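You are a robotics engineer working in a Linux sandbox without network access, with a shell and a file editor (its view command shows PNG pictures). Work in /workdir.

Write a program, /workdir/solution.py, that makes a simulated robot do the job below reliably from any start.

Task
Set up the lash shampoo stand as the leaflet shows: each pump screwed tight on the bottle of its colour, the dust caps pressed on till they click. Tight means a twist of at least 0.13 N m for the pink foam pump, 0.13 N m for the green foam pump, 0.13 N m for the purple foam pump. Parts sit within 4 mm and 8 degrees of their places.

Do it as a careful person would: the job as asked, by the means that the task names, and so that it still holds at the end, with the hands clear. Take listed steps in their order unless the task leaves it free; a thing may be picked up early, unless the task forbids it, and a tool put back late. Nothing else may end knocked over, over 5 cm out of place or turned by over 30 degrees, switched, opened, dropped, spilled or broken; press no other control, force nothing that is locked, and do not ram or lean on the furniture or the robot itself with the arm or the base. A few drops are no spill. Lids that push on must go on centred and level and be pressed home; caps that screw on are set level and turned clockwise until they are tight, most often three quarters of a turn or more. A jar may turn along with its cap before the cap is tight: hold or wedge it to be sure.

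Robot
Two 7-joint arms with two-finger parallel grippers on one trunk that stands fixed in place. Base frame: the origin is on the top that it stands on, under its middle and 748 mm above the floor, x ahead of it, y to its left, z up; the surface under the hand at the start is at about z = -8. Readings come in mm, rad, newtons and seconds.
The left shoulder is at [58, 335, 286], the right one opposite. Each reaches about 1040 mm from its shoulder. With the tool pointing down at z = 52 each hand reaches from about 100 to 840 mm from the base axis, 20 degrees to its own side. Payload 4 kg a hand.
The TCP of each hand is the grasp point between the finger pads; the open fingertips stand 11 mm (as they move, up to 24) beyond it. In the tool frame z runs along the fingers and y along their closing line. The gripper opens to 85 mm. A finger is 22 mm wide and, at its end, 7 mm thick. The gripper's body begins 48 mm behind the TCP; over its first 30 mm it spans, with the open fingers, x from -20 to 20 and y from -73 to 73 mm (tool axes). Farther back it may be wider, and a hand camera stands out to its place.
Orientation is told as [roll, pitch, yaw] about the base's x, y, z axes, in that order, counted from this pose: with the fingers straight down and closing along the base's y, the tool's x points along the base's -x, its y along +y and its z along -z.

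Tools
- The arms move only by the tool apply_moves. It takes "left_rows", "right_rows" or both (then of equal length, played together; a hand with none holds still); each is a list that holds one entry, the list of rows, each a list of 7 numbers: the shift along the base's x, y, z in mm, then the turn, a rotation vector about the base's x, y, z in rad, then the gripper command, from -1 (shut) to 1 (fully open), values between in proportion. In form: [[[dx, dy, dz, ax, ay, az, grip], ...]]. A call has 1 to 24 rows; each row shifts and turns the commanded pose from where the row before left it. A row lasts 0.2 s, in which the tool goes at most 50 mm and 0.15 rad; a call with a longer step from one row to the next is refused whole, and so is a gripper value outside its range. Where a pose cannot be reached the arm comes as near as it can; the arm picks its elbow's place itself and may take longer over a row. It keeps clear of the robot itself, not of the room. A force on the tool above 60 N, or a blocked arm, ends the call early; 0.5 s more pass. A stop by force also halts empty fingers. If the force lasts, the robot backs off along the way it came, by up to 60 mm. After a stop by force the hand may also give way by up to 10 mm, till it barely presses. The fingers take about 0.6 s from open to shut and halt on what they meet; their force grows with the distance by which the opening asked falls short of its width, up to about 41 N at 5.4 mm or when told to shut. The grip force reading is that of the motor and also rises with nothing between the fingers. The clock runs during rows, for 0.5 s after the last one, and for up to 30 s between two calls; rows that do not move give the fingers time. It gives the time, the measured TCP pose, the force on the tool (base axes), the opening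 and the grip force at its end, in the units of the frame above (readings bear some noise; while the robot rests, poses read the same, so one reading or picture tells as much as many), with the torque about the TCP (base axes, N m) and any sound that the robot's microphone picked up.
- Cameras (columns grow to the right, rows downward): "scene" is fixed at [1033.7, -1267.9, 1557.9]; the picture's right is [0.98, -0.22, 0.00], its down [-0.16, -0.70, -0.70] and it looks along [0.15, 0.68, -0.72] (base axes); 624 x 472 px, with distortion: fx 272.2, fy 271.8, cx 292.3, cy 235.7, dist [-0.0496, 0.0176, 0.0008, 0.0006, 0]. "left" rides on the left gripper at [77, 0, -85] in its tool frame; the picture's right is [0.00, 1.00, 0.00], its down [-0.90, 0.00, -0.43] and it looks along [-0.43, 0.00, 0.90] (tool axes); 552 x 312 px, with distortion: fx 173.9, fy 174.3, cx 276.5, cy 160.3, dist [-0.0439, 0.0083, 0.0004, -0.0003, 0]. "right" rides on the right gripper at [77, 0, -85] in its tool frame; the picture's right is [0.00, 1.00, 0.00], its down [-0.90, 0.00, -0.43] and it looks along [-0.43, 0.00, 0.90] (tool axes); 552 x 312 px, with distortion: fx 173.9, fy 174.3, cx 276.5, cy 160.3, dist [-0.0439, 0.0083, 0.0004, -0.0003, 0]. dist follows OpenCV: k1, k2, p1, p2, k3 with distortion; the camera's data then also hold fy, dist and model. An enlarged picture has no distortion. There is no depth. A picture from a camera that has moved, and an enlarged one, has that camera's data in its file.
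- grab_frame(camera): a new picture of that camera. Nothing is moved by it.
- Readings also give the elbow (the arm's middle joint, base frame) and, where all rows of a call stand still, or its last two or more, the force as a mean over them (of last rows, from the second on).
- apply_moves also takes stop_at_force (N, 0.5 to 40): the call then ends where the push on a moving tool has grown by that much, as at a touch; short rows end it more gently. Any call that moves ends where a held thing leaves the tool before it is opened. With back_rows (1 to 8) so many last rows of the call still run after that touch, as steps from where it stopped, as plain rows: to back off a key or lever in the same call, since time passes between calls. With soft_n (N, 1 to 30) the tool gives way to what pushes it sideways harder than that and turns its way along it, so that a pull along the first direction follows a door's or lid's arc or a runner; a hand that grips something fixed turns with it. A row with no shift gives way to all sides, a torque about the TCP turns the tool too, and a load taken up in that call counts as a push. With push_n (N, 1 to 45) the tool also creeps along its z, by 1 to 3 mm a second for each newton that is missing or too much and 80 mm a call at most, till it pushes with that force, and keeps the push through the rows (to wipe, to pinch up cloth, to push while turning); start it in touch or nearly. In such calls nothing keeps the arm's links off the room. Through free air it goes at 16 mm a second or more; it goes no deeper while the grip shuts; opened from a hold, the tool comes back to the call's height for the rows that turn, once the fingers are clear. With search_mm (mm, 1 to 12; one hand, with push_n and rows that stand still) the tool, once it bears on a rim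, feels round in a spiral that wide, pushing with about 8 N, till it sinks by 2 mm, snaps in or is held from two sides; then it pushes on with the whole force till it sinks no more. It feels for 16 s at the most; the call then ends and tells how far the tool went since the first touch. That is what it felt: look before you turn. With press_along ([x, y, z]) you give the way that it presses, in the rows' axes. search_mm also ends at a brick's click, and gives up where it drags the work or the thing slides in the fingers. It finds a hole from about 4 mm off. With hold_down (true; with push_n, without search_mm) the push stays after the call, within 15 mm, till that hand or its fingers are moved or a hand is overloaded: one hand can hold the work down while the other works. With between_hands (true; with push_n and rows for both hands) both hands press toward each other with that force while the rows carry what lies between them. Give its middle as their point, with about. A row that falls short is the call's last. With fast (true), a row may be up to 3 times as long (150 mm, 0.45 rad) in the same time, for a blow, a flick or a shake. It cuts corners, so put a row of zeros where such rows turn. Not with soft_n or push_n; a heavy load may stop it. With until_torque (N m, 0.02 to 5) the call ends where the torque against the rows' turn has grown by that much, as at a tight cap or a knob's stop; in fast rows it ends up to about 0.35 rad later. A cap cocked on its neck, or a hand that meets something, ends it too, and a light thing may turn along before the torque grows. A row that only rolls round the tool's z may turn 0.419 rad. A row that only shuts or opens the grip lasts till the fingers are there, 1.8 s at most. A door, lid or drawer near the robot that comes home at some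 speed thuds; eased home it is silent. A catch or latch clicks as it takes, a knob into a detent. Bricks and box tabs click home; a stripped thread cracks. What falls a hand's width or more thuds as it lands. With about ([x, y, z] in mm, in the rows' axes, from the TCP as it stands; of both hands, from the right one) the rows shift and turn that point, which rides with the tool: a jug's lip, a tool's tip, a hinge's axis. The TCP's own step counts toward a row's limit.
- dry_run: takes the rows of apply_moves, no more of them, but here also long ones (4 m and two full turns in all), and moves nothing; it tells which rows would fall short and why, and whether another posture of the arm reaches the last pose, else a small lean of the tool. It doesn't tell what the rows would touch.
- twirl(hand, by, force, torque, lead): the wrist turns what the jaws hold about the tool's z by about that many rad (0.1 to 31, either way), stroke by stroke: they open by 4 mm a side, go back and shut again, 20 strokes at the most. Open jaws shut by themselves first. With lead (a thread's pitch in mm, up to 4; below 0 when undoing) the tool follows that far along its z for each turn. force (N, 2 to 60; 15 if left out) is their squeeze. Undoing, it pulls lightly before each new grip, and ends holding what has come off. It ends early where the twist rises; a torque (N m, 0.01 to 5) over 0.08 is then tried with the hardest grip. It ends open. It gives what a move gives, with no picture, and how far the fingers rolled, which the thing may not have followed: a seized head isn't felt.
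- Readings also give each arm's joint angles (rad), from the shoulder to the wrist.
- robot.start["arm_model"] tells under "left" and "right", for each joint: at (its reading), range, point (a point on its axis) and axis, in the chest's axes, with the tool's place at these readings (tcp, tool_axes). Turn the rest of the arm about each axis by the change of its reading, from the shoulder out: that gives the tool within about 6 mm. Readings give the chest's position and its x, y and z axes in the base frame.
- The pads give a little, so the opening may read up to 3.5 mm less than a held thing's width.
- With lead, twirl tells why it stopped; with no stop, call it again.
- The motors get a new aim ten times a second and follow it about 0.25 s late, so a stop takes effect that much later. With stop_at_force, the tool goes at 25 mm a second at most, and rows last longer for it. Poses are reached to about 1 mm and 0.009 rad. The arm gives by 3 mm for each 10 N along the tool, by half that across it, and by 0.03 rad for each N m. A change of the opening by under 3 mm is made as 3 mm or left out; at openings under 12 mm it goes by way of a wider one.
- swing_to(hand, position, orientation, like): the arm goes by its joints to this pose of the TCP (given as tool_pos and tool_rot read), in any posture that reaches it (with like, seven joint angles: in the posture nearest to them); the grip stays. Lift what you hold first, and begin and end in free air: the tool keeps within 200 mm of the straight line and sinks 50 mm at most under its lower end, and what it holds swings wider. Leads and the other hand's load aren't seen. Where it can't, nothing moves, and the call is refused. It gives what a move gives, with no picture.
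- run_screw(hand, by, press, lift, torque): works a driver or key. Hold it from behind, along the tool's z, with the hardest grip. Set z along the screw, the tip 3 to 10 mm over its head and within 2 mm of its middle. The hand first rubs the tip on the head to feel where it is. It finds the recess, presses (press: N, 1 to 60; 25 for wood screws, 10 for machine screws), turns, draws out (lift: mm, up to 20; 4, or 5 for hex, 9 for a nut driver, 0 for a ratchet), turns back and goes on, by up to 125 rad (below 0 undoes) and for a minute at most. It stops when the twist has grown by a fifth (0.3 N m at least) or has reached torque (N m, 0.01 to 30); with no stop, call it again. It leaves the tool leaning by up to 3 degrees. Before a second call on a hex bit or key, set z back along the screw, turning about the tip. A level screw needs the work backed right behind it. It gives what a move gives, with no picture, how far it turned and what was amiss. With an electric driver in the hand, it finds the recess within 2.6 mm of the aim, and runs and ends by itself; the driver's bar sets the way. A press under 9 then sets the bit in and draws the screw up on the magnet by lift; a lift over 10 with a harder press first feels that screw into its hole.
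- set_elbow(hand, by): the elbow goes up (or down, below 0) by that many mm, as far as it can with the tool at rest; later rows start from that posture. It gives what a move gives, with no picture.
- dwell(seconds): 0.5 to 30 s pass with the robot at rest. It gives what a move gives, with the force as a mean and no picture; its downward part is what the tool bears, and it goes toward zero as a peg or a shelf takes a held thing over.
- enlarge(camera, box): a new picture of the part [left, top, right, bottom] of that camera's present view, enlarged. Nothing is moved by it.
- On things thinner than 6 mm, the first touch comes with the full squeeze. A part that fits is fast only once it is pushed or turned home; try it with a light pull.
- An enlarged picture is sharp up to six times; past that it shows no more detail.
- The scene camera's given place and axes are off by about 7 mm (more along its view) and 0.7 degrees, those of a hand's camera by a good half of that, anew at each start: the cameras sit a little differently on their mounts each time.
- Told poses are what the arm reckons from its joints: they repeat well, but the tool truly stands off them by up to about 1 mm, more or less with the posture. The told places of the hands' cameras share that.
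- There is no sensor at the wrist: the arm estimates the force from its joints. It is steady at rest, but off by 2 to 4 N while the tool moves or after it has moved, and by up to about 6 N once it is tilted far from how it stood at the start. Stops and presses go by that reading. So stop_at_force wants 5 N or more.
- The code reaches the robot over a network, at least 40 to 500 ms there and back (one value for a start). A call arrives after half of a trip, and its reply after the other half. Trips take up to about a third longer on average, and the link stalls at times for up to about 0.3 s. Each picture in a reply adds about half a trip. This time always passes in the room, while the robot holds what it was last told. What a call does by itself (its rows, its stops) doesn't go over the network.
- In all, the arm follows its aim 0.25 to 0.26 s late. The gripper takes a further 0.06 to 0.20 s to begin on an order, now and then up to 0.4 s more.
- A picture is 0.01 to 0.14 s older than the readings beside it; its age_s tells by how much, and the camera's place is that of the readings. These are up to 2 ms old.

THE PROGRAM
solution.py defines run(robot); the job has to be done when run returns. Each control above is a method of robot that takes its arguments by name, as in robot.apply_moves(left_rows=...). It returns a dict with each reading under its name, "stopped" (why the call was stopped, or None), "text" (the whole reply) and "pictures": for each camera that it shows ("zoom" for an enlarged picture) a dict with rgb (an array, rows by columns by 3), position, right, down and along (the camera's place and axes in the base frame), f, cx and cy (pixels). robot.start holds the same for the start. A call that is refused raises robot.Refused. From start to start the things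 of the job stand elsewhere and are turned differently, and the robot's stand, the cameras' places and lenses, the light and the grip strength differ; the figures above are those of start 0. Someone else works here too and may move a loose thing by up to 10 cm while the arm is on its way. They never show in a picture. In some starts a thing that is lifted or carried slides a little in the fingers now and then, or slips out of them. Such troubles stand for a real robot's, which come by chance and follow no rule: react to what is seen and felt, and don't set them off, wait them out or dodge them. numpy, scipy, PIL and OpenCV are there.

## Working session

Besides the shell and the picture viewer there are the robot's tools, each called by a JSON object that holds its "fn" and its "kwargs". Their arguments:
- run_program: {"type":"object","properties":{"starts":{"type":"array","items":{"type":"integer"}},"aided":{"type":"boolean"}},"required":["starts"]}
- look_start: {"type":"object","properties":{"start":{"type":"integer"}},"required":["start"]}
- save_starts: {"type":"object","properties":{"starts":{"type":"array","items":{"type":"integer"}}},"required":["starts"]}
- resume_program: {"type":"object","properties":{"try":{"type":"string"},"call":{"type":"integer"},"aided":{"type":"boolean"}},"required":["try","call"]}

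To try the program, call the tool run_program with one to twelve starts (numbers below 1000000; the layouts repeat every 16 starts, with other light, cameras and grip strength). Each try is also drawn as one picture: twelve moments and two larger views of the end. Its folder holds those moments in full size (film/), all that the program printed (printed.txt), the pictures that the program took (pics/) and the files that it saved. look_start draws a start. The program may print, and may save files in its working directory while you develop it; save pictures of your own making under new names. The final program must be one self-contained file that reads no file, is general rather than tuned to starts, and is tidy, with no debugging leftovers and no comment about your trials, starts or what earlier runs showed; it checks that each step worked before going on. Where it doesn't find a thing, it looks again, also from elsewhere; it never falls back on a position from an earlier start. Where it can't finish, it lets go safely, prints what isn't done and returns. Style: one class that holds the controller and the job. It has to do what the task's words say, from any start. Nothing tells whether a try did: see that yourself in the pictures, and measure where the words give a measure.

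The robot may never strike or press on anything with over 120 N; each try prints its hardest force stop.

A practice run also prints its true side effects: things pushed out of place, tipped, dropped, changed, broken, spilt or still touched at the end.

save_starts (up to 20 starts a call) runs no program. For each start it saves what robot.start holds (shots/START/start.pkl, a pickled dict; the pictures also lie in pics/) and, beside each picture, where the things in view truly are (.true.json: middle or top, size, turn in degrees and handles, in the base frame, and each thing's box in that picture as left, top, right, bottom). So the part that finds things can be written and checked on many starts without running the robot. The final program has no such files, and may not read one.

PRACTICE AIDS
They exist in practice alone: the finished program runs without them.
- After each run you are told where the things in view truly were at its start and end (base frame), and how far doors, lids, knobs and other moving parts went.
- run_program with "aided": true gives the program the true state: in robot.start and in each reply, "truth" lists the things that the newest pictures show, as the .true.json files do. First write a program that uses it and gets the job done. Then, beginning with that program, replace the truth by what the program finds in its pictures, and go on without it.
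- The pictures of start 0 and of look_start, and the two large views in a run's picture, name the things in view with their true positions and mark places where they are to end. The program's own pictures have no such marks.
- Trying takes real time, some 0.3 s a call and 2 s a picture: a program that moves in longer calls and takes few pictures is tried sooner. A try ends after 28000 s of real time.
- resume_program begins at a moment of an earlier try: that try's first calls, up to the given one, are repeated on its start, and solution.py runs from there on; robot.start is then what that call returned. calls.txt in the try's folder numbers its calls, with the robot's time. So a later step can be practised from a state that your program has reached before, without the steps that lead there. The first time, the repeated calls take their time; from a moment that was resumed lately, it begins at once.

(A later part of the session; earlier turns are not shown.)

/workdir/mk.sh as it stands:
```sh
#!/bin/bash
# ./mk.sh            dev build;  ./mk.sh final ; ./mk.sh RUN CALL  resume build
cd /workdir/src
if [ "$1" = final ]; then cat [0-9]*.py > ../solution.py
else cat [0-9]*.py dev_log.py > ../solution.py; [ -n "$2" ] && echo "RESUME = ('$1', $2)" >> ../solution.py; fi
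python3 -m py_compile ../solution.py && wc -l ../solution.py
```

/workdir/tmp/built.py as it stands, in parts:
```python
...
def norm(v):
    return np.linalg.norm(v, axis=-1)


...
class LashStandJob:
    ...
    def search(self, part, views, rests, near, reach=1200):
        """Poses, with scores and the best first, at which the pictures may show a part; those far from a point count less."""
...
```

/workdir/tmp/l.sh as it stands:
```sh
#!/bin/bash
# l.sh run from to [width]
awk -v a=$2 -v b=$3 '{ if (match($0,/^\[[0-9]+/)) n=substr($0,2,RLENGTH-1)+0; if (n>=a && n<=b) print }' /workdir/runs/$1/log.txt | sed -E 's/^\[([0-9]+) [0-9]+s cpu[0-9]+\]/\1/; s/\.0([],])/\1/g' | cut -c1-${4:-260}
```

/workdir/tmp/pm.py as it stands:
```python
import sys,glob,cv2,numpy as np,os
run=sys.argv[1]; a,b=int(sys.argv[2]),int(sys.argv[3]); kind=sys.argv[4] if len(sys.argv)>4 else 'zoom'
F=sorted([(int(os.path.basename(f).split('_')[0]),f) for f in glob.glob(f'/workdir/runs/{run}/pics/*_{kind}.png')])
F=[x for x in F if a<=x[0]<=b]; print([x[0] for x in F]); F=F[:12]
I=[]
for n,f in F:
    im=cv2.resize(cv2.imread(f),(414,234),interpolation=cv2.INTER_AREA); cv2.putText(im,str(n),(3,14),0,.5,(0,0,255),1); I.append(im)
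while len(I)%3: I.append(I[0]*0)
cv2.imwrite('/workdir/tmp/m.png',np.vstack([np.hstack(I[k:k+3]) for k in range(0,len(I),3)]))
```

{"fn": "run_program", "kwargs": {"starts": [101,102,107,108,109,110,111,112], "aided": true}}

```text
start 101: the program ran to its end; ended at 1658 s after 1192 calls; force stops 0; side effects: none; picture: runs/037_start101/film.png
truly, at the start (base frame, mm): foamer stand middle [592.0, 127.0, 14.0], turned -92.0 degrees; pink foamer bottle middle [561.0, -91.0, 51.0], turned 90.0 degrees; green foamer bottle middle [638.0, -259.0, 51.0], turned -104.0 degrees; purple foamer bottle middle [553.0, -271.0, 51.0], turned -80.0 degrees; cleansing brush middle [489.0, -204.0, 53.0], turned 83.0 degrees; cleansing brush middle [499.0, -124.0, 53.0], turned 83.0 degrees; pink foam pump middle [602.0, 374.0, 22.0], turned 85.0 degrees; clear dust cap middle [653.0, 335.0, 21.0], turned 75.0 degrees; green foam pump middle [621.0, 444.0, 22.0], turned 135.0 degrees; clear dust cap middle [707.0, 343.0, 21.0], turned -110.0 degrees; purple foam pump middle [487.0, 473.0, 22.0], turned 18.0 degrees; clear dust cap middle [742.0, 457.0, 21.0], turned 113.0 degrees; lash shampoo stand leaflet middle [289.0, 92.0, 131.0], turned 88.0 degrees; bottle tray middle [553.0, -171.0, 13.0], turned 83.0 degrees; pump tray middle [613.0, 420.0, 39.0], turned 75.0 degrees
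truly, at the end (base frame, mm): foamer stand middle [592.0, 128.0, 14.0], turned -92.0 degrees; pink foamer bottle middle [607.0, 195.0, 53.0], turned 118.0 degrees; green foamer bottle middle [605.0, 127.0, 53.0], turned -66.0 degrees; purple foamer bottle middle [603.0, 59.0, 53.0], turned -33.0 degrees; cleansing brush middle [563.0, 95.0, 55.0], turned 93.0 degrees; cleansing brush middle [565.0, 163.0, 55.0], turned -171.0 degrees; pink foam pump middle [607.0, 195.0, 75.0], turned -27.0 degrees; clear dust cap middle [605.0, 127.0, 121.0], turned 102.0 degrees; green foam pump middle [605.0, 127.0, 75.0], turned -1.0 degrees; clear dust cap middle [607.0, 195.0, 121.0], turned -148.0 degrees; purple foam pump middle [603.0, 59.0, 75.0], turned 58.0 degrees; clear dust cap middle [603.0, 59.0, 121.0], turned 60.0 degrees; pink staff t-shirt middle [88.0, 550.0, 47.0], its own corners (two of the hem, then the upper outer ends) [[183.0, 548.0, 6.0], [76.0, 532.0, 4.0], [181.0, 670.0, 15.0], [151.0, 483.0, 4.0]], the middle of its top edge [-18.0, 593.0, 8.0], 12% lying open; linen tub middle [82.0, 573.0, 40.0], turned 84.0 degrees
truly, parts that move: blonde brow powder case lid turns from 0 (shut) to 105 (open) degrees: -0 at the start, -0 to -0 on the way, -0 at the end; rose blush compact lid turns from 0 (shut) to 105 (open) degrees: -0 at the start, -0 to -0 on the way, -0 at the end; nude eye palette lid turns from 0 (shut) to 105 (open) degrees: 99.1 at the start, 99.1 to 99.1 on the way, 99.1 at the end
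The stand is set up. setbacks 3 MB 342

start 102: the program ran to its end; ended at 1766 s after 984 calls; force stops 0; side effects: none; picture: runs/037_start102/film.png
truly, at the start (base frame, mm): foamer stand middle [440.0, -3.0, 7.0], turned -43.0 degrees; pink foamer bottle middle [306.0, -283.0, 45.0], turned 37.0 degrees; green foamer bottle middle [424.0, -213.0, 45.0], turned 131.0 degrees; purple foamer bottle middle [175.0, -166.0, 45.0], turned -45.0 degrees; cleansing brush middle [239.0, -153.0, 46.0], turned 41.0 degrees; cleansing brush middle [299.0, -100.0, 46.0], turned 41.0 degrees; pink foam pump middle [465.0, 90.0, 9.0], turned 26.0 degrees; clear dust cap middle [668.0, 92.0, 14.0], turned 42.0 degrees; green foam pump middle [526.0, 208.0, 21.0], turned -116.0 degrees; clear dust cap middle [722.0, 167.0, 14.0], turned 8.0 degrees; purple foam pump middle [758.0, -11.0, 10.0], turned -21.0 degrees; clear dust cap middle [793.0, 141.0, 14.0], turned -92.0 degrees; lash shampoo stand leaflet middle [292.0, 183.0, 124.0], turned 42.0 degrees; pump tray middle [681.0, 185.0, 32.0], turned 42.0 degrees; bottle tray middle [309.0, -172.0, 6.0], turned 41.0 degrees
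truly, at the end (base frame, mm): foamer stand middle [436.0, -6.0, 7.0], turned -41.0 degrees; pink foamer bottle middle [393.0, 48.0, 47.0], turned 101.0 degrees; green foamer bottle middle [444.0, 2.0, 47.0], turned 173.0 degrees; purple foamer bottle middle [496.0, -42.0, 47.0], turned -49.0 degrees; cleansing brush middle [444.0, -50.0, 48.0], turned -124.0 degrees; cleansing brush middle [393.0, -5.0, 48.0], turned 45.0 degrees; pink foam pump middle [393.0, 48.0, 69.0], turned 165.0 degrees; clear dust cap middle [393.0, 48.0, 114.0], turned -27.0 degrees; green foam pump middle [444.0, 2.0, 69.0], turned 57.0 degrees; clear dust cap middle [444.0, 2.0, 114.0], turned -1.0 degrees; purple foam pump middle [496.0, -42.0, 69.0], turned 25.0 degrees; clear dust cap middle [496.0, -42.0, 114.0], turned -126.0 degrees; pink staff t-shirt middle [378.0, 621.0, 40.0], its own corners (two of the hem, then the upper outer ends) [[449.0, 558.0, 0.0], [357.0, 615.0, -2.0], [527.0, 652.0, 8.0], [383.0, 529.0, -3.0]], the middle of its top edge [325.0, 723.0, 1.0], 12% lying open; linen tub middle [389.0, 642.0, 34.0], turned 44.0 degrees; lash shampoo stand leaflet middle [290.0, 185.0, 124.0], turned 43.0 degrees
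truly, parts that move: blonde brow powder case lid turns from 0 (shut) to 105 (open) degrees: -0 at the start, -0 to -0 on the way, -0 at the end; rose blush compact lid turns from 0 (shut) to 105 (open) degrees: -0 at the start, -0 to -0 on the way, -0 at the end; nude eye palette lid turns from 0 (shut) to 105 (open) degrees: 101.2 at the start, 101.2 to 101.2 on the way, 101.2 at the end
The stand is set up. setbacks 0 MB 338

start 107: the program ran to its end; ended at 1665 s after 927 calls; force stops 0; side effects: none; picture: runs/037_start107/film.png
truly, at the start (base frame, mm): foamer stand middle [490.0, -33.0, 9.0], turned -139.0 degrees; pink foamer bottle middle [309.0, -136.0, 46.0], turned 89.0 degrees; green foamer bottle middle [499.0, -262.0, 46.0], turned -132.0 degrees; purple foamer bottle middle [313.0, -342.0, 46.0], turned -25.0 degrees; cleansing brush middle [282.0, -263.0, 48.0], turned 55.0 degrees; cleansing brush middle [328.0, -198.0, 48.0], turned 55.0 degrees; pink foam pump middle [696.0, 371.0, 17.0], turned -49.0 degrees; clear dust cap middle [696.0, 89.0, 16.0], turned -65.0 degrees; green foam pump middle [609.0, 108.0, 11.0], turned -86.0 degrees; clear dust cap middle [780.0, 146.0, 16.0], turned -85.0 degrees; purple foam pump middle [696.0, 198.0, 17.0], turned 26.0 degrees; clear dust cap middle [760.0, 239.0, 16.0], turned 65.0 degrees; lash shampoo stand leaflet middle [300.0, 149.0, 125.0], turned 57.0 degrees; pump tray middle [700.0, 204.0, 34.0], turned 51.0 degrees; bottle tray middle [354.0, -265.0, 8.0], turned 55.0 degrees; pink staff t-shirt middle [352.0, 603.0, 41.0], its own corners (two of the hem, then the upper outer ends) [[430.0, 551.0, 1.0], [331.0, 595.0, -1.0], [495.0, 653.0, 10.0], [368.0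, 513.0, -1.0]], the middle of its top edge [286.0, 698.0, 3.0], 12% lying open
truly, at the end (base frame, mm): foamer stand middle [490.0, -33.0, 9.0], turned -139.0 degrees; pink foamer bottle middle [550.0, 2.0, 48.0], turned 159.0 degrees; green foamer bottle middle [497.0, -43.0, 48.0], turned -142.0 degrees; purple foamer bottle middle [446.0, -87.0, 48.0], turned 20.0 degrees; cleansing brush middle [497.0, 12.0, 50.0], turned 121.0 degrees; cleansing brush middle [446.0, -33.0, 50.0], turned -120.0 degrees; pink foam pump middle [550.0, 2.0, 70.0], turned -38.0 degrees; clear dust cap middle [497.0, -43.0, 116.0], turned -65.0 degrees; green foam pump middle [497.0, -43.0, 70.0], turned 102.0 degrees; clear dust cap middle [446.0, -87.0, 116.0], turned -160.0 degrees; purple foam pump middle [446.0, -87.0, 70.0], turned -176.0 degrees; clear dust cap middle [550.0, 2.0, 116.0], turned 19.0 degrees; pink staff t-shirt middle [352.0, 603.0, 41.0], its own corners (two of the hem, then the upper outer ends) [[430.0, 551.0, 1.0], [331.0, 595.0, -1.0], [495.0, 653.0, 10.0], [368.0, 513.0, -1.0]], the middle of its top edge [286.0, 698.0, 3.0], 12% lying open; linen tub middle [359.0, 626.0, 35.0], turned 51.0 degrees; bottle tray middle [354.0, -265.0, 8.0], turned 55.0 degrees
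truly, parts that move: rose blush compact lid turns from 0 (shut) to 105 (open) degrees: -0 at the start, -0 to -0 on the way, -0 at the end; blonde brow powder case lid turns from 0 (shut) to 105 (open) degrees: 13.6 at the start, 13.6 to 13.6 on the way, 13.6 at the end; nude eye palette lid turns from 0 (shut) to 105 (open) degrees: 93.7 at the start, 93.7 to 93.7 on the way, 93.7 at the end
The stand is set up. setbacks 0 MB 338

start 108: the simulator could not run this start; take another

start 109: the program ran to its end; ended at 1526 s after 995 calls; force stops 0; side effects: none; picture: runs/037_start109/film.png
truly, at the start (base frame, mm): foamer stand middle [530.0, -30.0, 14.0], turned 167.0 degrees; pink foamer bottle middle [371.0, -184.0, 52.0], turned 35.0 degrees; green foamer bottle middle [230.0, -217.0, 52.0], turned 67.0 degrees; purple foamer bottle middle [288.0, -299.0, 52.0], turned -105.0 degrees; cleansing brush middle [267.0, -244.0, 53.0], turned 54.0 degrees; cleansing brush middle [314.0, -180.0, 53.0], turned 54.0 degrees; pink foam pump middle [691.0, 209.0, 23.0], turned 106.0 degrees; clear dust cap middle [756.0, 122.0, 21.0], turned 22.0 degrees; green foam pump middle [574.0, 306.0, 23.0], turned 84.0 degrees; clear dust cap middle [641.0, 59.0, 15.0], turned -10.0 degrees; purple foam pump middle [823.0, 429.0, 24.0], turned -96.0 degrees; clear dust cap middle [810.0, 190.0, 21.0], turned 153.0 degrees; lash shampoo stand leaflet middle [262.0, 142.0, 131.0], turned 51.0 degrees; pump tray middle [686.0, 217.0, 39.0], turned 51.0 degrees; bottle tray middle [339.0, -248.0, 13.0], turned 54.0 degrees
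truly, at the end (base frame, mm): foamer stand middle [531.0, -30.0, 14.0], turned 167.0 degrees; pink foamer bottle middle [595.0, -57.0, 54.0], turned -28.0 degrees; green foamer bottle middle [528.0, -43.0, 54.0], turned 110.0 degrees; purple foamer bottle middle [463.0, -27.0, 54.0], turned -58.0 degrees; cleansing brush middle [504.0, 4.0, 55.0], turned 99.0 degrees; cleansing brush middle [570.0, -10.0, 55.0], turned 73.0 degrees; pink foam pump middle [595.0, -57.0, 76.0], turned 103.0 degrees; clear dust cap middle [528.0, -43.0, 121.0], turned -23.0 degrees; green foam pump middle [528.0, -43.0, 76.0], turned -85.0 degrees; clear dust cap middle [595.0, -57.0, 121.0], turned 0.0 degrees; purple foam pump middle [463.0, -27.0, 76.0], turned 134.0 degrees; clear dust cap middle [463.0, -27.0, 121.0], turned 84.0 degrees; pink staff t-shirt middle [341.0, 620.0, 47.0], its own corners (two of the hem, then the upper outer ends) [[419.0, 567.0, 7.0], [321.0, 612.0, 5.0], [485.0, 669.0, 15.0], [357.0, 530.0, 4.0]], the middle of its top edge [276.0, 715.0, 8.0], 12% lying open; linen tub middle [349.0, 643.0, 41.0], turned 51.0 degrees
truly, parts that move: blonde brow powder case lid turns from 0 (shut) to 105 (open) degrees: 13.3 at the start, 13.3 to 13.3 on the way, 13.3 at the end; rose blush compact lid turns from 0 (shut) to 105 (open) degrees: -0 at the start, -0 to -0 on the way, -0 at the end; nude eye palette lid turns from 0 (shut) to 105 (open) degrees: 101.6 at the start, 101.6 to 101.6 on the way, 101.6 at the end
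The stand is set up. setbacks 1 MB 340

start 110: the program ran to its end; ended at 1684 s after 956 calls; force stops 0; side effects: none; picture: runs/037_start110/film.png
truly, at the start (base frame, mm): foamer stand middle [477.0, -63.0, 8.0], turned -48.0 degrees; pink foamer bottle middle [353.0, -209.0, 46.0], turned 54.0 degrees; green foamer bottle middle [272.0, -140.0, 46.0], turned -142.0 degrees; purple foamer bottle middle [198.0, -234.0, 46.0], turned -149.0 degrees; cleansing brush middle [228.0, -273.0, 47.0], turned 54.0 degrees; cleansing brush middle [275.0, -209.0, 47.0], turned 54.0 degrees; pink foam pump middle [611.0, 262.0, 16.0], turned -122.0 degrees; clear dust cap middle [641.0, 68.0, 9.0], turned 86.0 degrees; green foam pump middle [628.0, 345.0, 24.0], turned -88.0 degrees; clear dust cap middle [701.0, 16.0, 9.0], turned 73.0 degrees; purple foam pump middle [799.0, 399.0, 9.0], turned -117.0 degrees; clear dust cap middle [794.0, 213.0, 15.0], turned -72.0 degrees; lash shampoo stand leaflet middle [286.0, 128.0, 125.0], turned 51.0 degrees; bottle tray middle [300.0, -276.0, 7.0], turned 54.0 degrees; pump tray middle [698.0, 210.0, 33.0], turned 50.0 degrees
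truly, at the end (base frame, mm): foamer stand middle [477.0, -63.0, 8.0], turned -48.0 degrees; pink foamer bottle middle [441.0, -3.0, 48.0], turned 88.0 degrees; green foamer bottle middle [487.0, -56.0, 48.0], turned -107.0 degrees; purple foamer bottle middle [531.0, -106.0, 48.0], turned -137.0 degrees; cleansing brush middle [434.0, -57.0, 49.0], turned -147.0 degrees; cleansing brush middle [479.0, -108.0, 49.0], turned 134.0 degrees; pink foam pump middle [441.0, -3.0, 69.0], turned -143.0 degrees; clear dust cap middle [487.0, -56.0, 115.0], turned 63.0 degrees; green foam pump middle [487.0, -56.0, 69.0], turned -125.0 degrees; clear dust cap middle [441.0, -3.0, 115.0], turned 128.0 degrees; purple foam pump middle [531.0, -106.0, 69.0], turned 114.0 degrees; clear dust cap middle [531.0, -106.0, 115.0], turned -126.0 degrees; pink staff t-shirt middle [356.0, 614.0, 41.0], its own corners (two of the hem, then the upper outer ends) [[433.0, 561.0, 0.0], [335.0, 606.0, -1.0], [500.0, 662.0, 9.0], [371.0, 524.0, -2.0]], the middle of its top edge [291.0, 710.0, 2.0], 12% lying open; linen tub middle [364.0, 637.0, 35.0], turned 50.0 degrees; bottle tray middle [300.0, -276.0, 7.0], turned 54.0 degrees
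truly, parts that move: rose blush compact lid turns from 0 (shut) to 105 (open) degrees: -0 at the start, -0 to -0 on the way, -0 at the end; blonde brow powder case lid turns from 0 (shut) to 105 (open) degrees: -0 at the start, -0 to -0 on the way, -0 at the end; nude eye palette lid turns from 0 (shut) to 105 (open) degrees: 97.4 at the start, 97.4 to 97.4 on the way, 97.4 at the end
The stand is set up. setbacks 0 MB 340

start 111: the program ran to its end; ended at 1835 s after 1278 calls; force stops 0; side effects: foamer bottle purple on the floor; picture: runs/037_start111/film.png
truly, at the start (base frame, mm): foamer stand middle [652.0, 202.0, 7.0], turned 132.0 degrees; pink foamer bottle middle [554.0, -63.0, 44.0], turned 8.0 degrees; green foamer bottle middle [806.0, -116.0, 44.0], turned -40.0 degrees; purple foamer bottle middle [763.0, -25.0, 44.0], turned -26.0 degrees; cleansing brush middle [637.0, -170.0, 46.0], turned 104.0 degrees; cleansing brush middle [618.0, -92.0, 46.0], turned 104.0 degrees; pink foam pump middle [474.0, 532.0, 15.0], turned -59.0 degrees; clear dust cap middle [651.0, 408.0, 14.0], turned 137.0 degrees; green foam pump middle [609.0, 519.0, 15.0], turned -28.0 degrees; clear dust cap middle [726.0, 450.0, 14.0], turned 17.0 degrees; purple foam pump middle [511.0, 386.0, 22.0], turned 49.0 degrees; clear dust cap middle [669.0, 577.0, 14.0], turned 91.0 degrees; pump tray middle [610.0, 503.0, 32.0], turned 91.0 degrees; lash shampoo stand leaflet middle [338.0, 170.0, 124.0], turned 88.0 degrees; pink staff t-shirt middle [75.0, 554.0, 40.0], its own corners (two of the hem, then the upper outer ends) [[168.0, 571.0, -1.0], [66.0, 534.0, -3.0], [143.0, 690.0, 8.0], [150.0, 501.0, -3.0]], the middle of its top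 edge [-38.0, 576.0, 1.0], 12% lying open
truly, at the end (base frame, mm): foamer stand middle [652.0, 203.0, 7.0], turned 131.0 degrees; pink foamer bottle middle [687.0, 144.0, 46.0], turned 13.0 degrees; green foamer bottle middle [642.0, 196.0, 46.0], turned 27.0 degrees; purple foamer bottle middle [1995.0, -171.0, -729.0], turned -62.0 degrees; cleansing brush middle [637.0, -170.0, 46.0], turned 104.0 degrees; cleansing brush middle [618.0, -92.0, 46.0], turned 104.0 degrees; pink foam pump middle [474.0, 532.0, 15.0], turned -59.0 degrees; clear dust cap middle [651.0, 408.0, 14.0], turned 137.0 degrees; green foam pump middle [609.0, 519.0, 15.0], turned -28.0 degrees; clear dust cap middle [726.0, 450.0, 14.0], turned 17.0 degrees; purple foam pump middle [511.0, 386.0, 22.0], turned 49.0 degrees; clear dust cap middle [669.0, 577.0, 14.0], turned 91.0 degrees; pink staff t-shirt middle [75.0, 554.0, 40.0], its own corners (two of the hem, then the upper outer ends) [[168.0, 571.0, -1.0], [66.0, 534.0, -3.0], [143.0, 690.0, 8.0], [150.0, 501.0, -3.0]], the middle of its top edge [-38.0, 576.0, 1.0], 12% lying open; linen tub middle [65.0, 576.0, 33.0], turned 95.0 degrees; pump tray middle [610.0, 503.0, 32.0], turned 91.0 degrees
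truly, parts that move: rose blush compact lid turns from 0 (shut) to 105 (open) degrees: -0 at the start, -0 to -0 on the way, -0 at the end; nude eye palette lid turns from 0 (shut) to 105 (open) degrees: 98.4 at the start, 98.4 to 98.4 on the way, 98.4 at the end
Not done: purple bottle, pink pump, green pump, purple pump, brush, brush, cap, cap, cap. setbacks 10 MB 342

start 112: the program ran to its end; ended at 1819 s after 1091 calls; force stops 0; side effects: none; picture: runs/037_start112/film.png
truly, at the start (base frame, mm): foamer stand middle [460.0, -53.0, 8.0], turned -64.0 degrees; pink foamer bottle middle [366.0, -166.0, 45.0], turned 146.0 degrees; green foamer bottle middle [418.0, -305.0, 45.0], turned 46.0 degrees; purple foamer bottle middle [239.0, -175.0, 45.0], turned -148.0 degrees; cleansing brush middle [252.0, -246.0, 47.0], turned 49.0 degrees; cleansing brush middle [305.0, -186.0, 47.0], turned 49.0 degrees; pink foam pump middle [733.0, 368.0, 10.0], turned 26.0 degrees; clear dust cap middle [645.0, 1.0, 9.0], turned 4.0 degrees; green foam pump middle [579.0, 344.0, 10.0], turned 124.0 degrees; clear dust cap middle [742.0, 120.0, 15.0], turned 68.0 degrees; purple foam pump middle [641.0, 204.0, 16.0], turned -23.0 degrees; clear dust cap middle [781.0, 159.0, 15.0], turned 126.0 degrees; lash shampoo stand leaflet middle [253.0, 150.0, 124.0], turned 43.0 degrees; pump tray middle [673.0, 182.0, 33.0], turned 48.0 degrees; bottle tray middle [324.0, -255.0, 7.0], turned 49.0 degrees
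truly, at the end (base frame, mm): foamer stand middle [460.0, -53.0, 8.0], turned -64.0 degrees; pink foamer bottle middle [441.0, 13.0, 47.0], turned 70.0 degrees; green foamer bottle middle [471.0, -46.0, 47.0], turned 32.0 degrees; purple foamer bottle middle [502.0, -109.0, 47.0], turned -140.0 degrees; cleansing brush middle [449.0, -96.0, 49.0], turned -146.0 degrees; cleansing brush middle [420.0, -35.0, 49.0], turned -166.0 degrees; pink foam pump middle [441.0, 13.0, 69.0], turned -148.0 degrees; clear dust cap middle [441.0, 13.0, 115.0], turned -56.0 degrees; green foam pump middle [471.0, -46.0, 69.0], turned 122.0 degrees; clear dust cap middle [502.0, -109.0, 115.0], turned 19.0 degrees; purple foam pump middle [502.0, -109.0, 69.0], turned 142.0 degrees; clear dust cap middle [471.0, -46.0, 115.0], turned 93.0 degrees; pink staff t-shirt middle [344.0, 597.0, 40.0], its own corners (two of the hem, then the upper outer ends) [[420.0, 541.0, 0.0], [324.0, 590.0, -2.0], [490.0, 640.0, 8.0], [356.0, 507.0, -2.0]], the middle of its top edge [283.0, 695.0, 1.0], 12% lying open; linen tub middle [353.0, 620.0, 34.0], turned 48.0 degrees
truly, parts that move: blonde brow powder case lid turns from 0 (shut) to 105 (open) degrees: -0 at the start, -0 to -0 on the way, -0 at the end; rose blush compact lid turns from 0 (shut) to 105 (open) degrees: -0 at the start, -0 to -0 on the way, -0 at the end; nude eye palette lid turns from 0 (shut) to 105 (open) degrees: 105 at the start, 105 to 105 on the way, 105 at the end
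The stand is set up. setbacks 1 MB 344
```

```bash
cd /workdir; for r in 101 109 111 112; do echo == $r; grep -n "Setback\|left the tool" runs/037_start$r/log.txt | cut -c1-200 | head -8; done; tmp/l.sh 037_start111 130 300 200 | head -70
```

```text
== 101
60:[224 301s cpu43]     ! ['heard: thud', 'stopped (right hand): the held thing left the tool'] [644.6, -220.0, 253.7] [-1.1, -0.2, -0.9]
61:Setback: the green bottle slipped out of the fingers.
73:[252 337s cpu46]     ! ['stopped (right hand): the held thing left the tool'] [644.2, -228.0, 115.7] [-0.9, -0.1, -1.2]
74:Setback: the green bottle slipped out of the fingers.
270:Setback: the cap is no longer where it was.
== 109
115:Setback: the purple pump is no longer where it was.
== 111
42:[188 291s cpu42]     ! ['heard: thud', 'stopped (left hand): the held thing left the tool'] [758.4, -25.4, 249.7] [0.0, -0.3, 1.5]
43:Setback: the purple bottle slipped out of the fingers.
59:Setback: the purple bottle is nowhere to be seen.
75:Setback: the purple bottle is nowhere to be seen.
92:Setback: the purple bottle is nowhere to be seen.
103:[589 865s cpu112]     ! ['stopped (right hand): the held thing left the tool'] [809.5, -118.8, 197.4] [-1.0, 1.3, -0.1]
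104:Setback: the green bottle slipped out of the fingers.
137:Setback: the purple bottle is nowhere to be seen.
== 112
230:[872 1434s cpu81]     ! ['heard: thud', 'stopped (left hand): the held thing left the tool'] [640.8, 15.3, 173.7] [-0.8, -4.6, 0.2]
231:Setback: the cap slipped out of the fingers.
255:[936 1546s cpu87]     ! ['stopped in row 2 (right hand): the held thing left the tool'] [470.3, -47.5, 199.0] [1.4, -0.1, -1.1]
137 search pink bottle 32 [(0.38, [555, -64, 53], 1.0), (0.03, [489, 530, 47], 1.0), (0.02, [164, 456, 56], 1.0), (0.01, [163, 610, 54], 1.0)] TRUE [([554, -63, 44], 0)]
137 search green bottle 32 [(0.26, [806, -117, 52], 1.0), (0.05, [746, -69, 51], 1.0), (0.05, [761, -121, 52], 1.0), (0.01, [588, 488, 44], 1.0)] TRUE [([806, -116, 44], 0)]
137 search purple bottle 32 [(0.36, [763, -25, 53], 1.0), (0.02, [392, 194, 55], 1.0), (0.02, [483, 412, 50], 1.0), (0.01, [704, -63, 51], 1.0)] TRUE [([763, -25, 44], 0)]
137 search pink pump 32 [(0.33, [483, 537, 16], -0.0), (0.07, [127, 675, 10], -0.5), (0.07, [138, 492, 11], -0.4), (0.06, [118, 687, 9], -0.0)] TRUE [([474, 532, 15], 90)]
137 search green pump 32 [(0.39, [604, 508, 15], -0.0), (0.06, [854, -193, 15], 0.0), (0.04, [581, 496, 73], 1.0), (0.03, [759, -49, 81], 1.0)] TRUE [([609, 519, 15], 90)]
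137 search purple pump 32 [(0.34, [506, 395, 19], -0.3), (0.05, [800, -76, 10], -0.1), (0.04, [796, -73, 16], 0.1), (0.03, [472, 399, 75], 1.0)] TRUE [([511, 386, 22], 106)]
137 search brush 32 [(0.49, [619, -92, 56], 1.0), (0.43, [638, -170, 55], 1.0), (0.06, [169, 569, 52], 1.0), (0.05, [534, 570, 56], 1.0)] TRUE [([637, -170, 46], 0), ([618, -92, 46], 0)]
137 search cap 32 [(0.38, [669, 576, 18], 1.0), (0.38, [651, 408, 17], 1.0), (0.38, [726, 450, 16], 1.0), (0.04, [552, 407, 19], 1.0)] TRUE [([651, 408, 14], 0), ([726, 450, 14], 0), ([669, 577, 14], 
137 table -9.7 {'stand': ([652, 202], 132), 'leaflet': ([434, 165], 88), 'rack': ([610, 503], 91), 'pump tray': ([606, 503], 91), 'sockets': ([682, -120], 103), 'bottle tray': ([681, -118], 104)}
137 == install pink bottle
137 locate pink bottle
141  recognise pink bottle 4.0 [139, 141] True 0.46 col 1.00 std 1.00 [554.7 -63.6  53. ] moved [0.1 0.  0.2] err [ 0.7 -0.6 -0.5] tilt 0/0 yaw 8.0
141  recognise brush 2.0 [139, 141] True 0.50 col 1.00 std 1.00 [618.6 -92.3  56. ] moved [-0.2  0.1  0.1] err [ 0.6 -0.3  0.2] tilt 0/0 yaw 104.0
141  recognise brush 2.0 [139, 141] True 0.44 col 1.00 std 1.00 [ 637.5 -170.1   55.5] moved [-0.2 -0.   0.2] err [ 0.5 -0.1 -0.3] tilt 0/0 yaw 104.0
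141 grasp left st62 sl0 side1 d6 c0.8 [ 0.  0. 45.]
145 confirm 0.47 moved [0.3 0.3 0. ] err [ 1.  -0.3 -0.4] tilt 0/0 yaw 8.0
151 jaws 30.0 39.7 84.7
153 hold slid 0.6 scores 0.36 0.36 w 39.7 err [ 0.8 -0.4 -0.9] tilt 0/0 yaw 8.0
153 carry left
157  hold slid 0.4 scores 0.36 0.36 w 39.7 err [ 0.5  0.4 -1.4] tilt 0/0 yaw 13.0
158  stand moved 0.6 score 0.45 err [-0.   0.4 -0.7] tilt 0/0 yaw 132.0
158 insert left
162     ! ['stopped in row 7 (left hand): F'] [689, 143, 65.1] [-0.4, -0.2, 2.7]
163     ! ['stopped in row 2 (left hand): F'] [688.6, 143.1, 65.2] [-0.4, -0.6, 2.4]
163 let_go left
166 locate pink bottle
171  recognise pink bottle 4.0 [169, 171] True 0.46 col 1.00 std 1.00 [687.9 143.8  54.8] moved [-0.1  0.2  0.2] err [-0.1 -0.2 -0.7] tilt 0/0 yaw 13.0
171 == install purple bottle
171 locate purple bottle
175  recognise purple bottle 4.0 [173, 175] True 0.41 col 1.00 std 1.00 [763.  -25.   52.6] moved [-0.1  0.2 -0.1] err [ 0.  -0.  -0.9] tilt 0/0 yaw -26.0
175  recognise green bottle 2.0 [173, 175] True 0.40 col 1.00 std 1.00 [ 805.7 -116.6   52.9] moved [-0.7  0.6  0.7] err [-0.3 -0.6 -0.6] tilt 0/0 yaw -40.0
175 grasp left st62 sl24 side1 d6 c1.0 [ 0.  0. 45.]
179 confirm 0.40 moved [-0.2  0.1  0. ] err [-0.1  0.1 -0.9] tilt 0/0 yaw -26.0
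185 jaws 30.0 39.0 84.2
187 hold slid 0.6 scores 0.35 0.35 w 39.0 err [-0.4  0.  -1.9] tilt 0/0 yaw -27.0
187 carry left
188     ! ['heard: thud', 'stopped (left hand): the held thing left the tool'] [758.4, -25.4, 249.7] [0, -0.3, 1.5]
Setback: the purple bottle slipped out of the fingers.
188 back_off
189     ! ['heard: thud, thud, thud'] [733.9, -18.1, 309.6] [2.5, 0.8, 2.1]
189 == install purple bottle
189 locate purple bottle
198  search purple bottle 4 [(0.04, [919, 61, 16], -0.2), (0.03, [647, 231, 46], 1.0), (0.03, [999, -119, 14], -0.1)] TRUE [([1995, -171, -729], 90)]
198  search purple bottle 4 [(0.05, [947, -142, 15], -0.4), (0.05, [656, 221, 40], 0.1), (0.03, [944, 74, 35], 0.5), (0.03, [654, 222, 45], 0.7)] TRUE [([1995, -171, -729], 90)]
198  survey_table
251      posture off [0.2, 0.04, 0.09, -0, 0.05, 0.02, -0.12] [-2.8  0.4 -2.6  2.   0.2  1.5  2.8]
257      posture off [0.15, 0.03, 0.07, -0, 0.04, 0.02, -0.09] [-1.9  0.3 -2.5  2.   0.2  1.5  2.5]
298  search purple bottle 32 [(0.03, [1124, 46, 7], -0.1), (0.02, [1103, 120, 9], -0.0), (0.02, [389, 193, 54], 1.0), (0.01, [1070, 205, 8], -0.1)] TRUE [([1995, -171, -729], 90)]
298  search purple bottle 32 [(0.05, [390, 197, 62], 0.9), (0.04, [484, 418, 23], 0.4), (0.04, [480, 426, 43], 0.8), (0.04, [1098, 170, 21], -0.4)] TRUE [([1995, -171, -729], 90)]
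```

```bash
cd /workdir; cat > solution.py <<'EOF'
def run(robot):
    s = robot.start
    for k in s:
        if k.startswith('right') : print(k, s[k])
    r = robot.enlarge(camera='right', box=[150, 60, 402, 202])
    for t in r['truth']:
        if 'brush' in t['name'] or 'foamer stand' in t['name'] or 'cap' in t['name']: print(t)
    import numpy as np
    P = s['pictures'].get('scene') or robot.grab_frame(camera='scene')['pictures']['scene']
    d = np.array(s['right_tool_pos']) - P['position']; z = d @ P['along']
    u, v = P['cx'] + P['f'] * (d @ P['right']) / z, P['cy'] + P['f'] * (d @ P['down']) / z
    robot.enlarge(camera='scene', box=[int(u-52), int(v-39), int(u+52), int(v+39)])
    g = (11 - 10) / 42.5 - 1
    for _ in range(3):
        r = robot.apply_moves(right_rows=[[[0, 0, -4, 0, 0, 0, g]] * 3], stop_at_force=6)
        print(r['stopped'], r['right_tool_pos'], r['right_contact_force'], r['right_moment'], r['right_opening'])
    raise SystemExit
EOF
```

```text
(no output)
```

{"fn": "resume_program", "kwargs": {"try": "036_start107", "call": 938, "aided": true}}

```text
start 107: the program ran to its end; ended at 1678 s after 6 calls; force stops 0; side effects: foamer brush is still touched; picture: runs/038_start107/film.png
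truly, at the start (base frame, mm): foamer stand middle [490.0, -33.0, 9.0], turned -139.0 degrees; pink foamer bottle middle [309.0, -136.0, 46.0], turned 89.0 degrees; green foamer bottle middle [499.0, -262.0, 46.0], turned -132.0 degrees; purple foamer bottle middle [313.0, -342.0, 46.0], turned -25.0 degrees; cleansing brush middle [282.0, -263.0, 48.0], turned 55.0 degrees; cleansing brush middle [328.0, -198.0, 48.0], turned 55.0 degrees; pink foam pump middle [696.0, 371.0, 17.0], turned -49.0 degrees; clear dust cap middle [696.0, 89.0, 16.0], turned -65.0 degrees; green foam pump middle [609.0, 108.0, 11.0], turned -86.0 degrees; clear dust cap middle [780.0, 146.0, 16.0], turned -85.0 degrees; purple foam pump middle [696.0, 198.0, 17.0], turned 26.0 degrees; clear dust cap middle [760.0, 239.0, 16.0], turned 65.0 degrees; lash shampoo stand leaflet middle [300.0, 149.0, 125.0], turned 57.0 degrees; pump tray middle [700.0, 204.0, 34.0], turned 51.0 degrees; bottle tray middle [354.0, -265.0, 8.0], turned 55.0 degrees; pink staff t-shirt middle [352.0, 603.0, 41.0], its own corners (two of the hem, then the upper outer ends) [[430.0, 551.0, 1.0], [331.0, 595.0, -1.0], [495.0, 653.0, 10.0], [368.0, 513.0, -1.0]], the middle of its top edge [286.0, 698.0, 3.0], 12% lying open
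truly, at the end (base frame, mm): foamer stand middle [490.0, -33.0, 9.0], turned -139.0 degrees; pink foamer bottle middle [549.0, 2.0, 48.0], turned 160.0 degrees; green foamer bottle middle [499.0, -42.0, 48.0], turned -142.0 degrees; purple foamer bottle middle [447.0, -87.0, 48.0], turned 20.0 degrees; cleansing brush middle [497.0, 11.0, 50.0], turned 124.0 degrees; cleansing brush middle [447.0, -34.0, 74.0], turned -110.0 degrees; pink foam pump middle [549.0, 2.0, 70.0], turned -139.0 degrees; clear dust cap middle [499.0, -42.0, 116.0], turned -64.0 degrees; green foam pump middle [499.0, -42.0, 70.0], turned 103.0 degrees; clear dust cap middle [447.0, -87.0, 116.0], turned -160.0 degrees; purple foam pump middle [447.0, -87.0, 70.0], turned 139.0 degrees; clear dust cap middle [549.0, 2.0, 116.0], turned 16.0 degrees; lash shampoo stand leaflet middle [300.0, 149.0, 125.0], turned 57.0 degrees; bottle tray middle [354.0, -265.0, 8.0], turned 55.0 degrees; pink staff t-shirt middle [352.0, 603.0, 41.0], its own corners (two of the hem, then the upper outer ends) [[430.0, 551.0, 1.0], [331.0, 595.0, -1.0], [495.0, 653.0, 10.0], [368.0, 513.0, -1.0]], the middle of its top edge [286.0, 698.0, 3.0], 12% lying open; pump tray middle [700.0, 204.0, 34.0], turned 51.0 degrees
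truly, parts that move: rose blush compact lid turns from 0 (shut) to 105 (open) degrees: -0 at the start, -0 to -0 on the way, -0 at the end; nude eye palette lid turns from 0 (shut) to 105 (open) degrees: 93.7 at the start, 93.7 to 93.7 on the way, 93.7 at the end
right_tool_pos [441.5, -31.2, 95.3]
right_tool_rot [0.005, -0.606, -0.527]
right_contact_force [-1.0, -1.4, 0.1]
right_moment [0.18, 0.05, 0.17]
right_opening 12.4
right_grasp_force 71.8
right_joint angles [0.641, 0.801, -0.609, 1.824, 1.216, 1.15, 0.66]
right_elbow [304.0, -156.1, 581.0]
{'name': 'foamer stand', 'centre': [490.0, -33.0, 9.0], 'size': [210.0, 90.0, 32.0], 'yaw': -139.0, 'tilt': 0, 'foot_top_z': [-7.0, 25.0]}
{'name': 'cleansing brush', 'centre': [497.0, 11.0, 50.0], 'size': [15.0, 15.0, 98.0], 'yaw': 124.0, 'tilt': 0, 'foot_top_z': [1.0, 99.0]}
{'name': 'cleansing brush', 'centre': [447.0, -34.0, 78.0], 'size': [15.0, 15.0, 98.0], 'yaw': -110.0, 'tilt': 10, 'foot_top_z': [28.0, 127.0]}
{'name': 'clear dust cap', 'centre': [499.0, -42.0, 116.0], 'size': [35.0, 35.0, 34.0], 'yaw': -64.0, 'tilt': 0, 'foot_top_z': [99.0, 133.0]}
{'name': 'clear dust cap', 'centre': [447.0, -87.0, 116.0], 'size': [35.0, 35.0, 34.0], 'yaw': -160.0, 'tilt': 0, 'foot_top_z': [99.0, 133.0]}
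{'name': 'clear dust cap', 'centre': [549.0, 2.0, 116.0], 'size': [35.0, 35.0, 34.0], 'yaw': 16.0, 'tilt': 0, 'foot_top_z': [99.0, 133.0]}
stopped in row 3 (right hand): the force on the tool changed by as much as was asked; the commanded pose now lies on the row's line, as far along as the tool got [441.5, -31.3, 91.3] [-1.0, 0.4, 1.2] [-0.17, 0.11, -0.03] 12.4
stopped in row 2 (right hand): the force on the tool changed by as much as was asked; the commanded pose now lies on the row's line, as far along as the tool got [441.9, -31.2, 91.4] [-1.3, -0.8, 0.5] [0.22, 0.06, 0.21] 12.4
stopped in row 2 (right hand): the force on the tool changed by as much as was asked; the commanded pose now lies on the row's line, as far along as the tool got [441.6, -31.1, 91.4] [-1.4, -1.2, 0.5] [0.18, -0.18, 0.22] 12.4
```

```bash
cd /workdir; ./mk.sh final >/dev/null; cat > tmp/holds.py <<'EOF'
import re,glob,sys,numpy as np
R={}
for f in sorted(sum((glob.glob(f'/workdir/runs/{p}_*/log.txt') for p in sys.argv[1:]),[])):
    kind=None;g=''
    for l in open(f):
        m=re.search(r'== install (?:\w+ )?(\w+)',l)
        if m: kind=m.group(1)
        m=re.search(r'grasp (\w+ st\d+ sl\d+ side\S+ d\d+)',l)
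        if m: g=m.group(1)
        m=re.search(r'^\[(\d+).*hold slid (\S+) scores (\S+) (\S+) w (\S+) err \[(.*)\] tilt (\d+)/(\d+)',l)
        if m:
            e=np.array(m.group(6).split(),float); R.setdefault(kind,[]).append((f.split('/')[-2],int(m.group(1)),g,float(m.group(2)),m.group(3),m.group(4),float(m.group(5)),round(np.linalg.norm(e),1),int(m.group(7)),int(m.group(8))))
for k,v in R.items():
    bad=[x for x in v if x[7]>3.5 or abs(x[8]-x[9])>3 and k!='cap' or min(abs(x[8]-x[9]),abs(180-x[8]-x[9]))>7]
    print(k,len(v),'slides>4',sum(x[3]>4 for x in v),'bad',len(bad),'widths',np.percentile([x[6] for x in v],(5,25,50,75,95)))
    last=None
    for x in bad:
        if (x[0],x[2])!=last: print('   ',*x)
        last=(x[0],x[2])
EOF
python3 tmp/holds.py 030 031 034 035 037
```

```text
bottle 184 slides>4 2 bad 5 widths [38.46 39.2  39.6  39.9  40.  ]
    034_start68 195 left st62 sl0 side1 d6 2.3 0.04 0.21 38.8 22.9 3 2
    034_start71 188 left st62 sl12 side1 d6 3.7 0.02 0.15 39.6 3.7 1 0
    035_start82 720 left st62 sl90 side1 d6 1.9 0.03 0.22 38.4 19.8 82 89
    037_start101 251 right st62 sl12 side1 d6 2.4 0.06 0.17 38.4 43.6 2 0
pump 266 slides>4 4 bad 5 widths [ 4.8 36.  36.4 36.8 36.9]
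    035_start81 377 left st77 sl55 side-1 d11 2.1 0.10 0.19 36.3 3.4 0 5
    035_start81 573 left st77 sl65 side1 d16 2.3 0.09 0.13 35.9 3.7 1 1
    035_start90 435 right st38 sl66 side-1 d21 38.2 0.20 0.29 4.9 7.6 121 90
    035_start90 635 right st38 sl90 side-1 d21 10.4 0.21 0.31 4.9 4.0 118 109
cap 156 slides>4 2 bad 19 widths [33.9   34.    34.4   34.725 35.1  ]
    034_start68 866 left st21 sl0 side1 d10 2.7 0.14 0.15 34.8 3.8 0 1
    035_start84 1076 left st21 sl0 side1 d10 0.6 0.11 0.16 34.9 0.7 0 8
    035_start90 1083 left st21 sl0 side1 d10 1.3 0.07 0.17 36.5 207.1 1 90
    035_start92 1898 right st21 sl0 side1 d10 0.5 0.04 0.17 33.9 1.9 2 16
brush 98 slides>4 6 bad 19 widths [ 9.9 10.2 12.4 12.8 13.2]
    035_start81 1275 right st62 sl12 side-1 d6 6.6 0.25 0.33 12.6 2.0 7 0
    035_start92 2247 left st62 sl90 side-1 d25 41.5 0.05 0.26 9.9 24.5 114 88
    035_start92 2334 left st62 sl45 side-1 d25 27.5 0.14 0.24 10.2 10.2 121 88
    035_start92 2373 left st62 sl45 side1 d25 10.0 0.18 0.26 10.2 2.7 88 92
```

```bash
cd /workdir; tmp/l.sh 034_start68 185 235 170 | grep -v recognise | head -24; tmp/l.sh 037_start101 210 290 170 | grep -v search| head -40; tmp/l.sh 037_start111 575 640 170 | grep -v search| head -30
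```

```text
190 jaws 30.0 39.2 28.2
192 hold slid 1.5 scores 0.25 0.28 w 39.2 err [0.3 0.1 0.4] tilt 0/0 yaw 40.0
192 carry left
195  hold slid 2.3 scores 0.04 0.21 w 38.8 err [ 0.1  2.5 22.8] tilt 3/2 yaw 95.0
202  stand moved 58.0 score 0.09 err [-0.3  0.3 -0.2] tilt 0/0 yaw -95.0
205  hold slid 2.3 scores 0.00 0.11 w 38.8 err [ 1.2  1.8 24. ] tilt 1/6 yaw -35.0
206  stand moved 0.5 score 0.50 err [-0.1 -0.2 -0.2] tilt 0/0 yaw -95.0
206 insert left
210     ! ['stopped in row 2 (left hand): F'] [495.4, 171.8, 99.5] [-2, 1, -0.5]
211     ! ['stopped in row 3 (left hand): F'] [494.6, 171.5, 95.9] [-0.2, 3, -0.4]
212     ! ['stopped in row 2 (left hand): F'] [494.8, 171.5, 95.9] [-0.3, 1.7, 0.3]
217     ! ['stopped in row 3 (left hand): F'] [497.7, 173.2, 95.5] [-0.7, 0, 1.5]
218     ! ['stopped in row 2 (left hand): F'] [498, 173.1, 95.7] [-0.6, -0.2, 1.2]
223     ! ['stopped in row 3 (left hand): F'] [497.8, 173.3, 95.6] [-0.8, 1.4, 0.9]
224     ! ['stopped in row 2 (left hand): F'] [497.6, 173, 95.6] [-1.5, 1.4, 0.2]
229     ! ['stopped in row 3 (left hand): F'] [496.3, 174.6, 94.7] [-0.2, 0.2, 0.1]
230     ! ['stopped in row 2 (left hand): F'] [496.2, 174.4, 94.7] [0, 0.8, -0.4]
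235     ! ['stopped in row 3 (left hand): F'] [496.9, 172.8, 95.3] [-1, 1.9, 0]
210  recognise green bottle 4.0 [208, 210] True 0.44 col 1.00 std 1.00 [ 637.5 -258.5   59.5] moved [-0.4  0.1 -0. ] err [-0.5  0.5 -1. ] tilt 0/0 yaw -104.0
210 grasp right st62 sl12 side1 d6 c0.9 [ 0.  0. 45.]
214 confirm 0.40 moved [-0.2 -0.4 -0.1] err [-0.7  0.1 -1. ] tilt 0/0 yaw -104.0
220 jaws 30.0 40.0 72.2
222 hold slid 1.0 scores 0.24 0.28 w 40.0 err [-0.2 -0.1 -1. ] tilt 0/0 yaw -104.0
222 carry right
224     posture off [-0.45, -0.23, 0.01, 0.47, 0.22, -0.03, -2.03] [ 0.5  1.  -0.5  0.6  0.3  1.5  0.4]
224     ! ['heard: thud', 'stopped (right hand): the held thing left the tool'] [644.6, -220, 253.7] [-1.1, -0.2, -0.9]
Setback: the green bottle slipped out of the fingers.
224 back_off
225 == install green bottle
225 locate green bottle
239  recognise green bottle 4.0 [237, 239] True 0.34 col 1.00 std 1.00 [ 645.  -228.1   60. ] moved [ 0.2 -0.2  0.2] err [ 0.  -0.1 -0.5] tilt 0/0 yaw -68.0
239 grasp right st62 sl12 side1 d6 c0.9 [ 0.  0. 45.]
243 confirm 0.45 moved [-0.1 -0.4 -0. ] err [-0.1 -0.5 -0.5] tilt 0/0 yaw -68.0
249 jaws 30.0 39.7 72.7
251 hold slid 2.4 scores 0.06 0.17 w 38.4 err [-1.5 -0.2 43.6] tilt 2/0 yaw -76.0
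251 carry right
252     posture off [0.02, 0.13, 0.09, 0.22, 0.12, -0.32, -0.15] [-0.1  0.7 -0.7  1.2  0.6  1.3 -1.1]
252     ! ['stopped (right hand): the held thing left the tool'] [644.2, -228, 115.7] [-0.9, -0.1, -1.2]
Setback: the green bottle slipped out of the fingers.
252 back_off
253 == install green bottle
253 locate green bottle
267  recognise green bottle 4.0 [265, 267] True 0.45 col 1.00 std 1.00 [ 645.6 -228.1   60.4] moved [ 0.3 -0.2  0.5] err [ 0.6 -0.1 -0.1] tilt 0/0 yaw -75.0
267 grasp right st62 sl12 side1 d6 c0.9 [ 0.  0. 45.]
271 confirm 0.47 moved [ 0.2  0.2 -0.1] err [ 0.7  0.1 -0.2] tilt 0/0 yaw -75.0
277 jaws 30.0 38.4 88.3
279 hold slid 0.8 scores 0.38 0.38 w 38.4 err [0.7 0.5 0.1] tilt 0/0 yaw -75.0
279 carry right
284  hold slid 0.2 scores 0.36 0.36 w 38.4 err [ 0.2  0.8 -0.7] tilt 0/0 yaw -65.0
285  stand moved 0.4 score 0.49 err [ 0.  -0.3 -0.3] tilt 0/0 yaw -92.0
285 insert right
289     ! ['stopped in row 6 (right hand): F'] [603.8, 125.5, 73.4] [-0.6, 0.5, 0.7]
290     ! ['stopped in row 2 (right hand): F'] [603.9, 125.5, 73.4] [-0.9, 0.5, 0.5]
290 let_go right
580 confirm 0.43 moved [ 0.2 -0.4 -0. ] err [-0.3 -1.1 -0.6] tilt 0/0 yaw -40.0
586 jaws 30.0 39.7 70.2
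588 hold slid 0.6 scores 0.30 0.30 w 39.7 err [ 0.7 -0.1 -1.4] tilt 0/0 yaw -40.0
588 carry right
589     posture off [-0.01, 0.03, 0.05, 0.11, 0, -0.15, -0.04] [ 0.1  1.  -0.5  0.7  0.5  1.2 -0.2]
589     ! ['stopped (right hand): the held thing left the tool'] [809.5, -118.8, 197.4] [-1, 1.3, -0.1]
Setback: the green bottle slipped out of the fingers.
589 back_off
590 == install green bottle
590 locate green bottle
604  recognise green bottle 4.0 [602, 604] True 0.48 col 1.00 std 1.00 [ 739.7 -134.8   16.8] moved [ 0.3  0.  -0.6] err [ 1.  -0.6 -0.3] tilt 90/90 yaw -77.0
604 grasp left st62 sl65 side-1 d16 c5.9 [ 0.  0. 85.]
613 confirm 0.50 moved [-0.1 -0.1  0. ] err [ 0.9 -0.7 -0.3] tilt 90/90 yaw -77.0
619 jaws 30.0 39.7 71.2
623 hold slid 1.5 scores 0.44 0.45 w 39.7 err [ 0.4  0.  -0.8] tilt 89/90 yaw -77.0
623 carry left
629  hold slid 0.8 scores 0.36 0.37 w 39.7 err [-0.  -1.  -0.5] tilt 0/1 yaw 26.0
630  stand moved 0.3 score 0.57 err [-0.2  0.5 -0.7] tilt 0/0 yaw 132.0
630 insert left
634     ! ['stopped in row 7 (left hand): F'] [645.4, 209.4, 68] [2.2, -4.4, 1.1]
635     ! ['stopped in row 2 (left hand): F'] [645.8, 209.9, 68] [1.6, -3.3, 0.4]
635 let_go left
638 locate green bottle
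```

```bash
cd /workdir; python3 tmp/pm.py 036_start101 1215 1400
```

```text
[1215, 1216, 1218, 1219, 1224, 1225, 1227, 1228, 1230, 1231, 1233, 1234, 1236, 1237, 1239, 1240, 1242, 1243, 1245, 1246, 1248, 1249, 1251, 1252, 1254, 1255, 1257, 1258, 1260, 1261, 1263, 1264, 1266, 1267, 1269, 1270, 1273, 1275, 1278, 1280, 1288, 1296, 1301, 1302, 1313, 1316, 1318, 1320, 1324, 1326, 1329, 1331, 1334, 1336, 1339, 1341, 1344, 1346, 1350, 1352]
```

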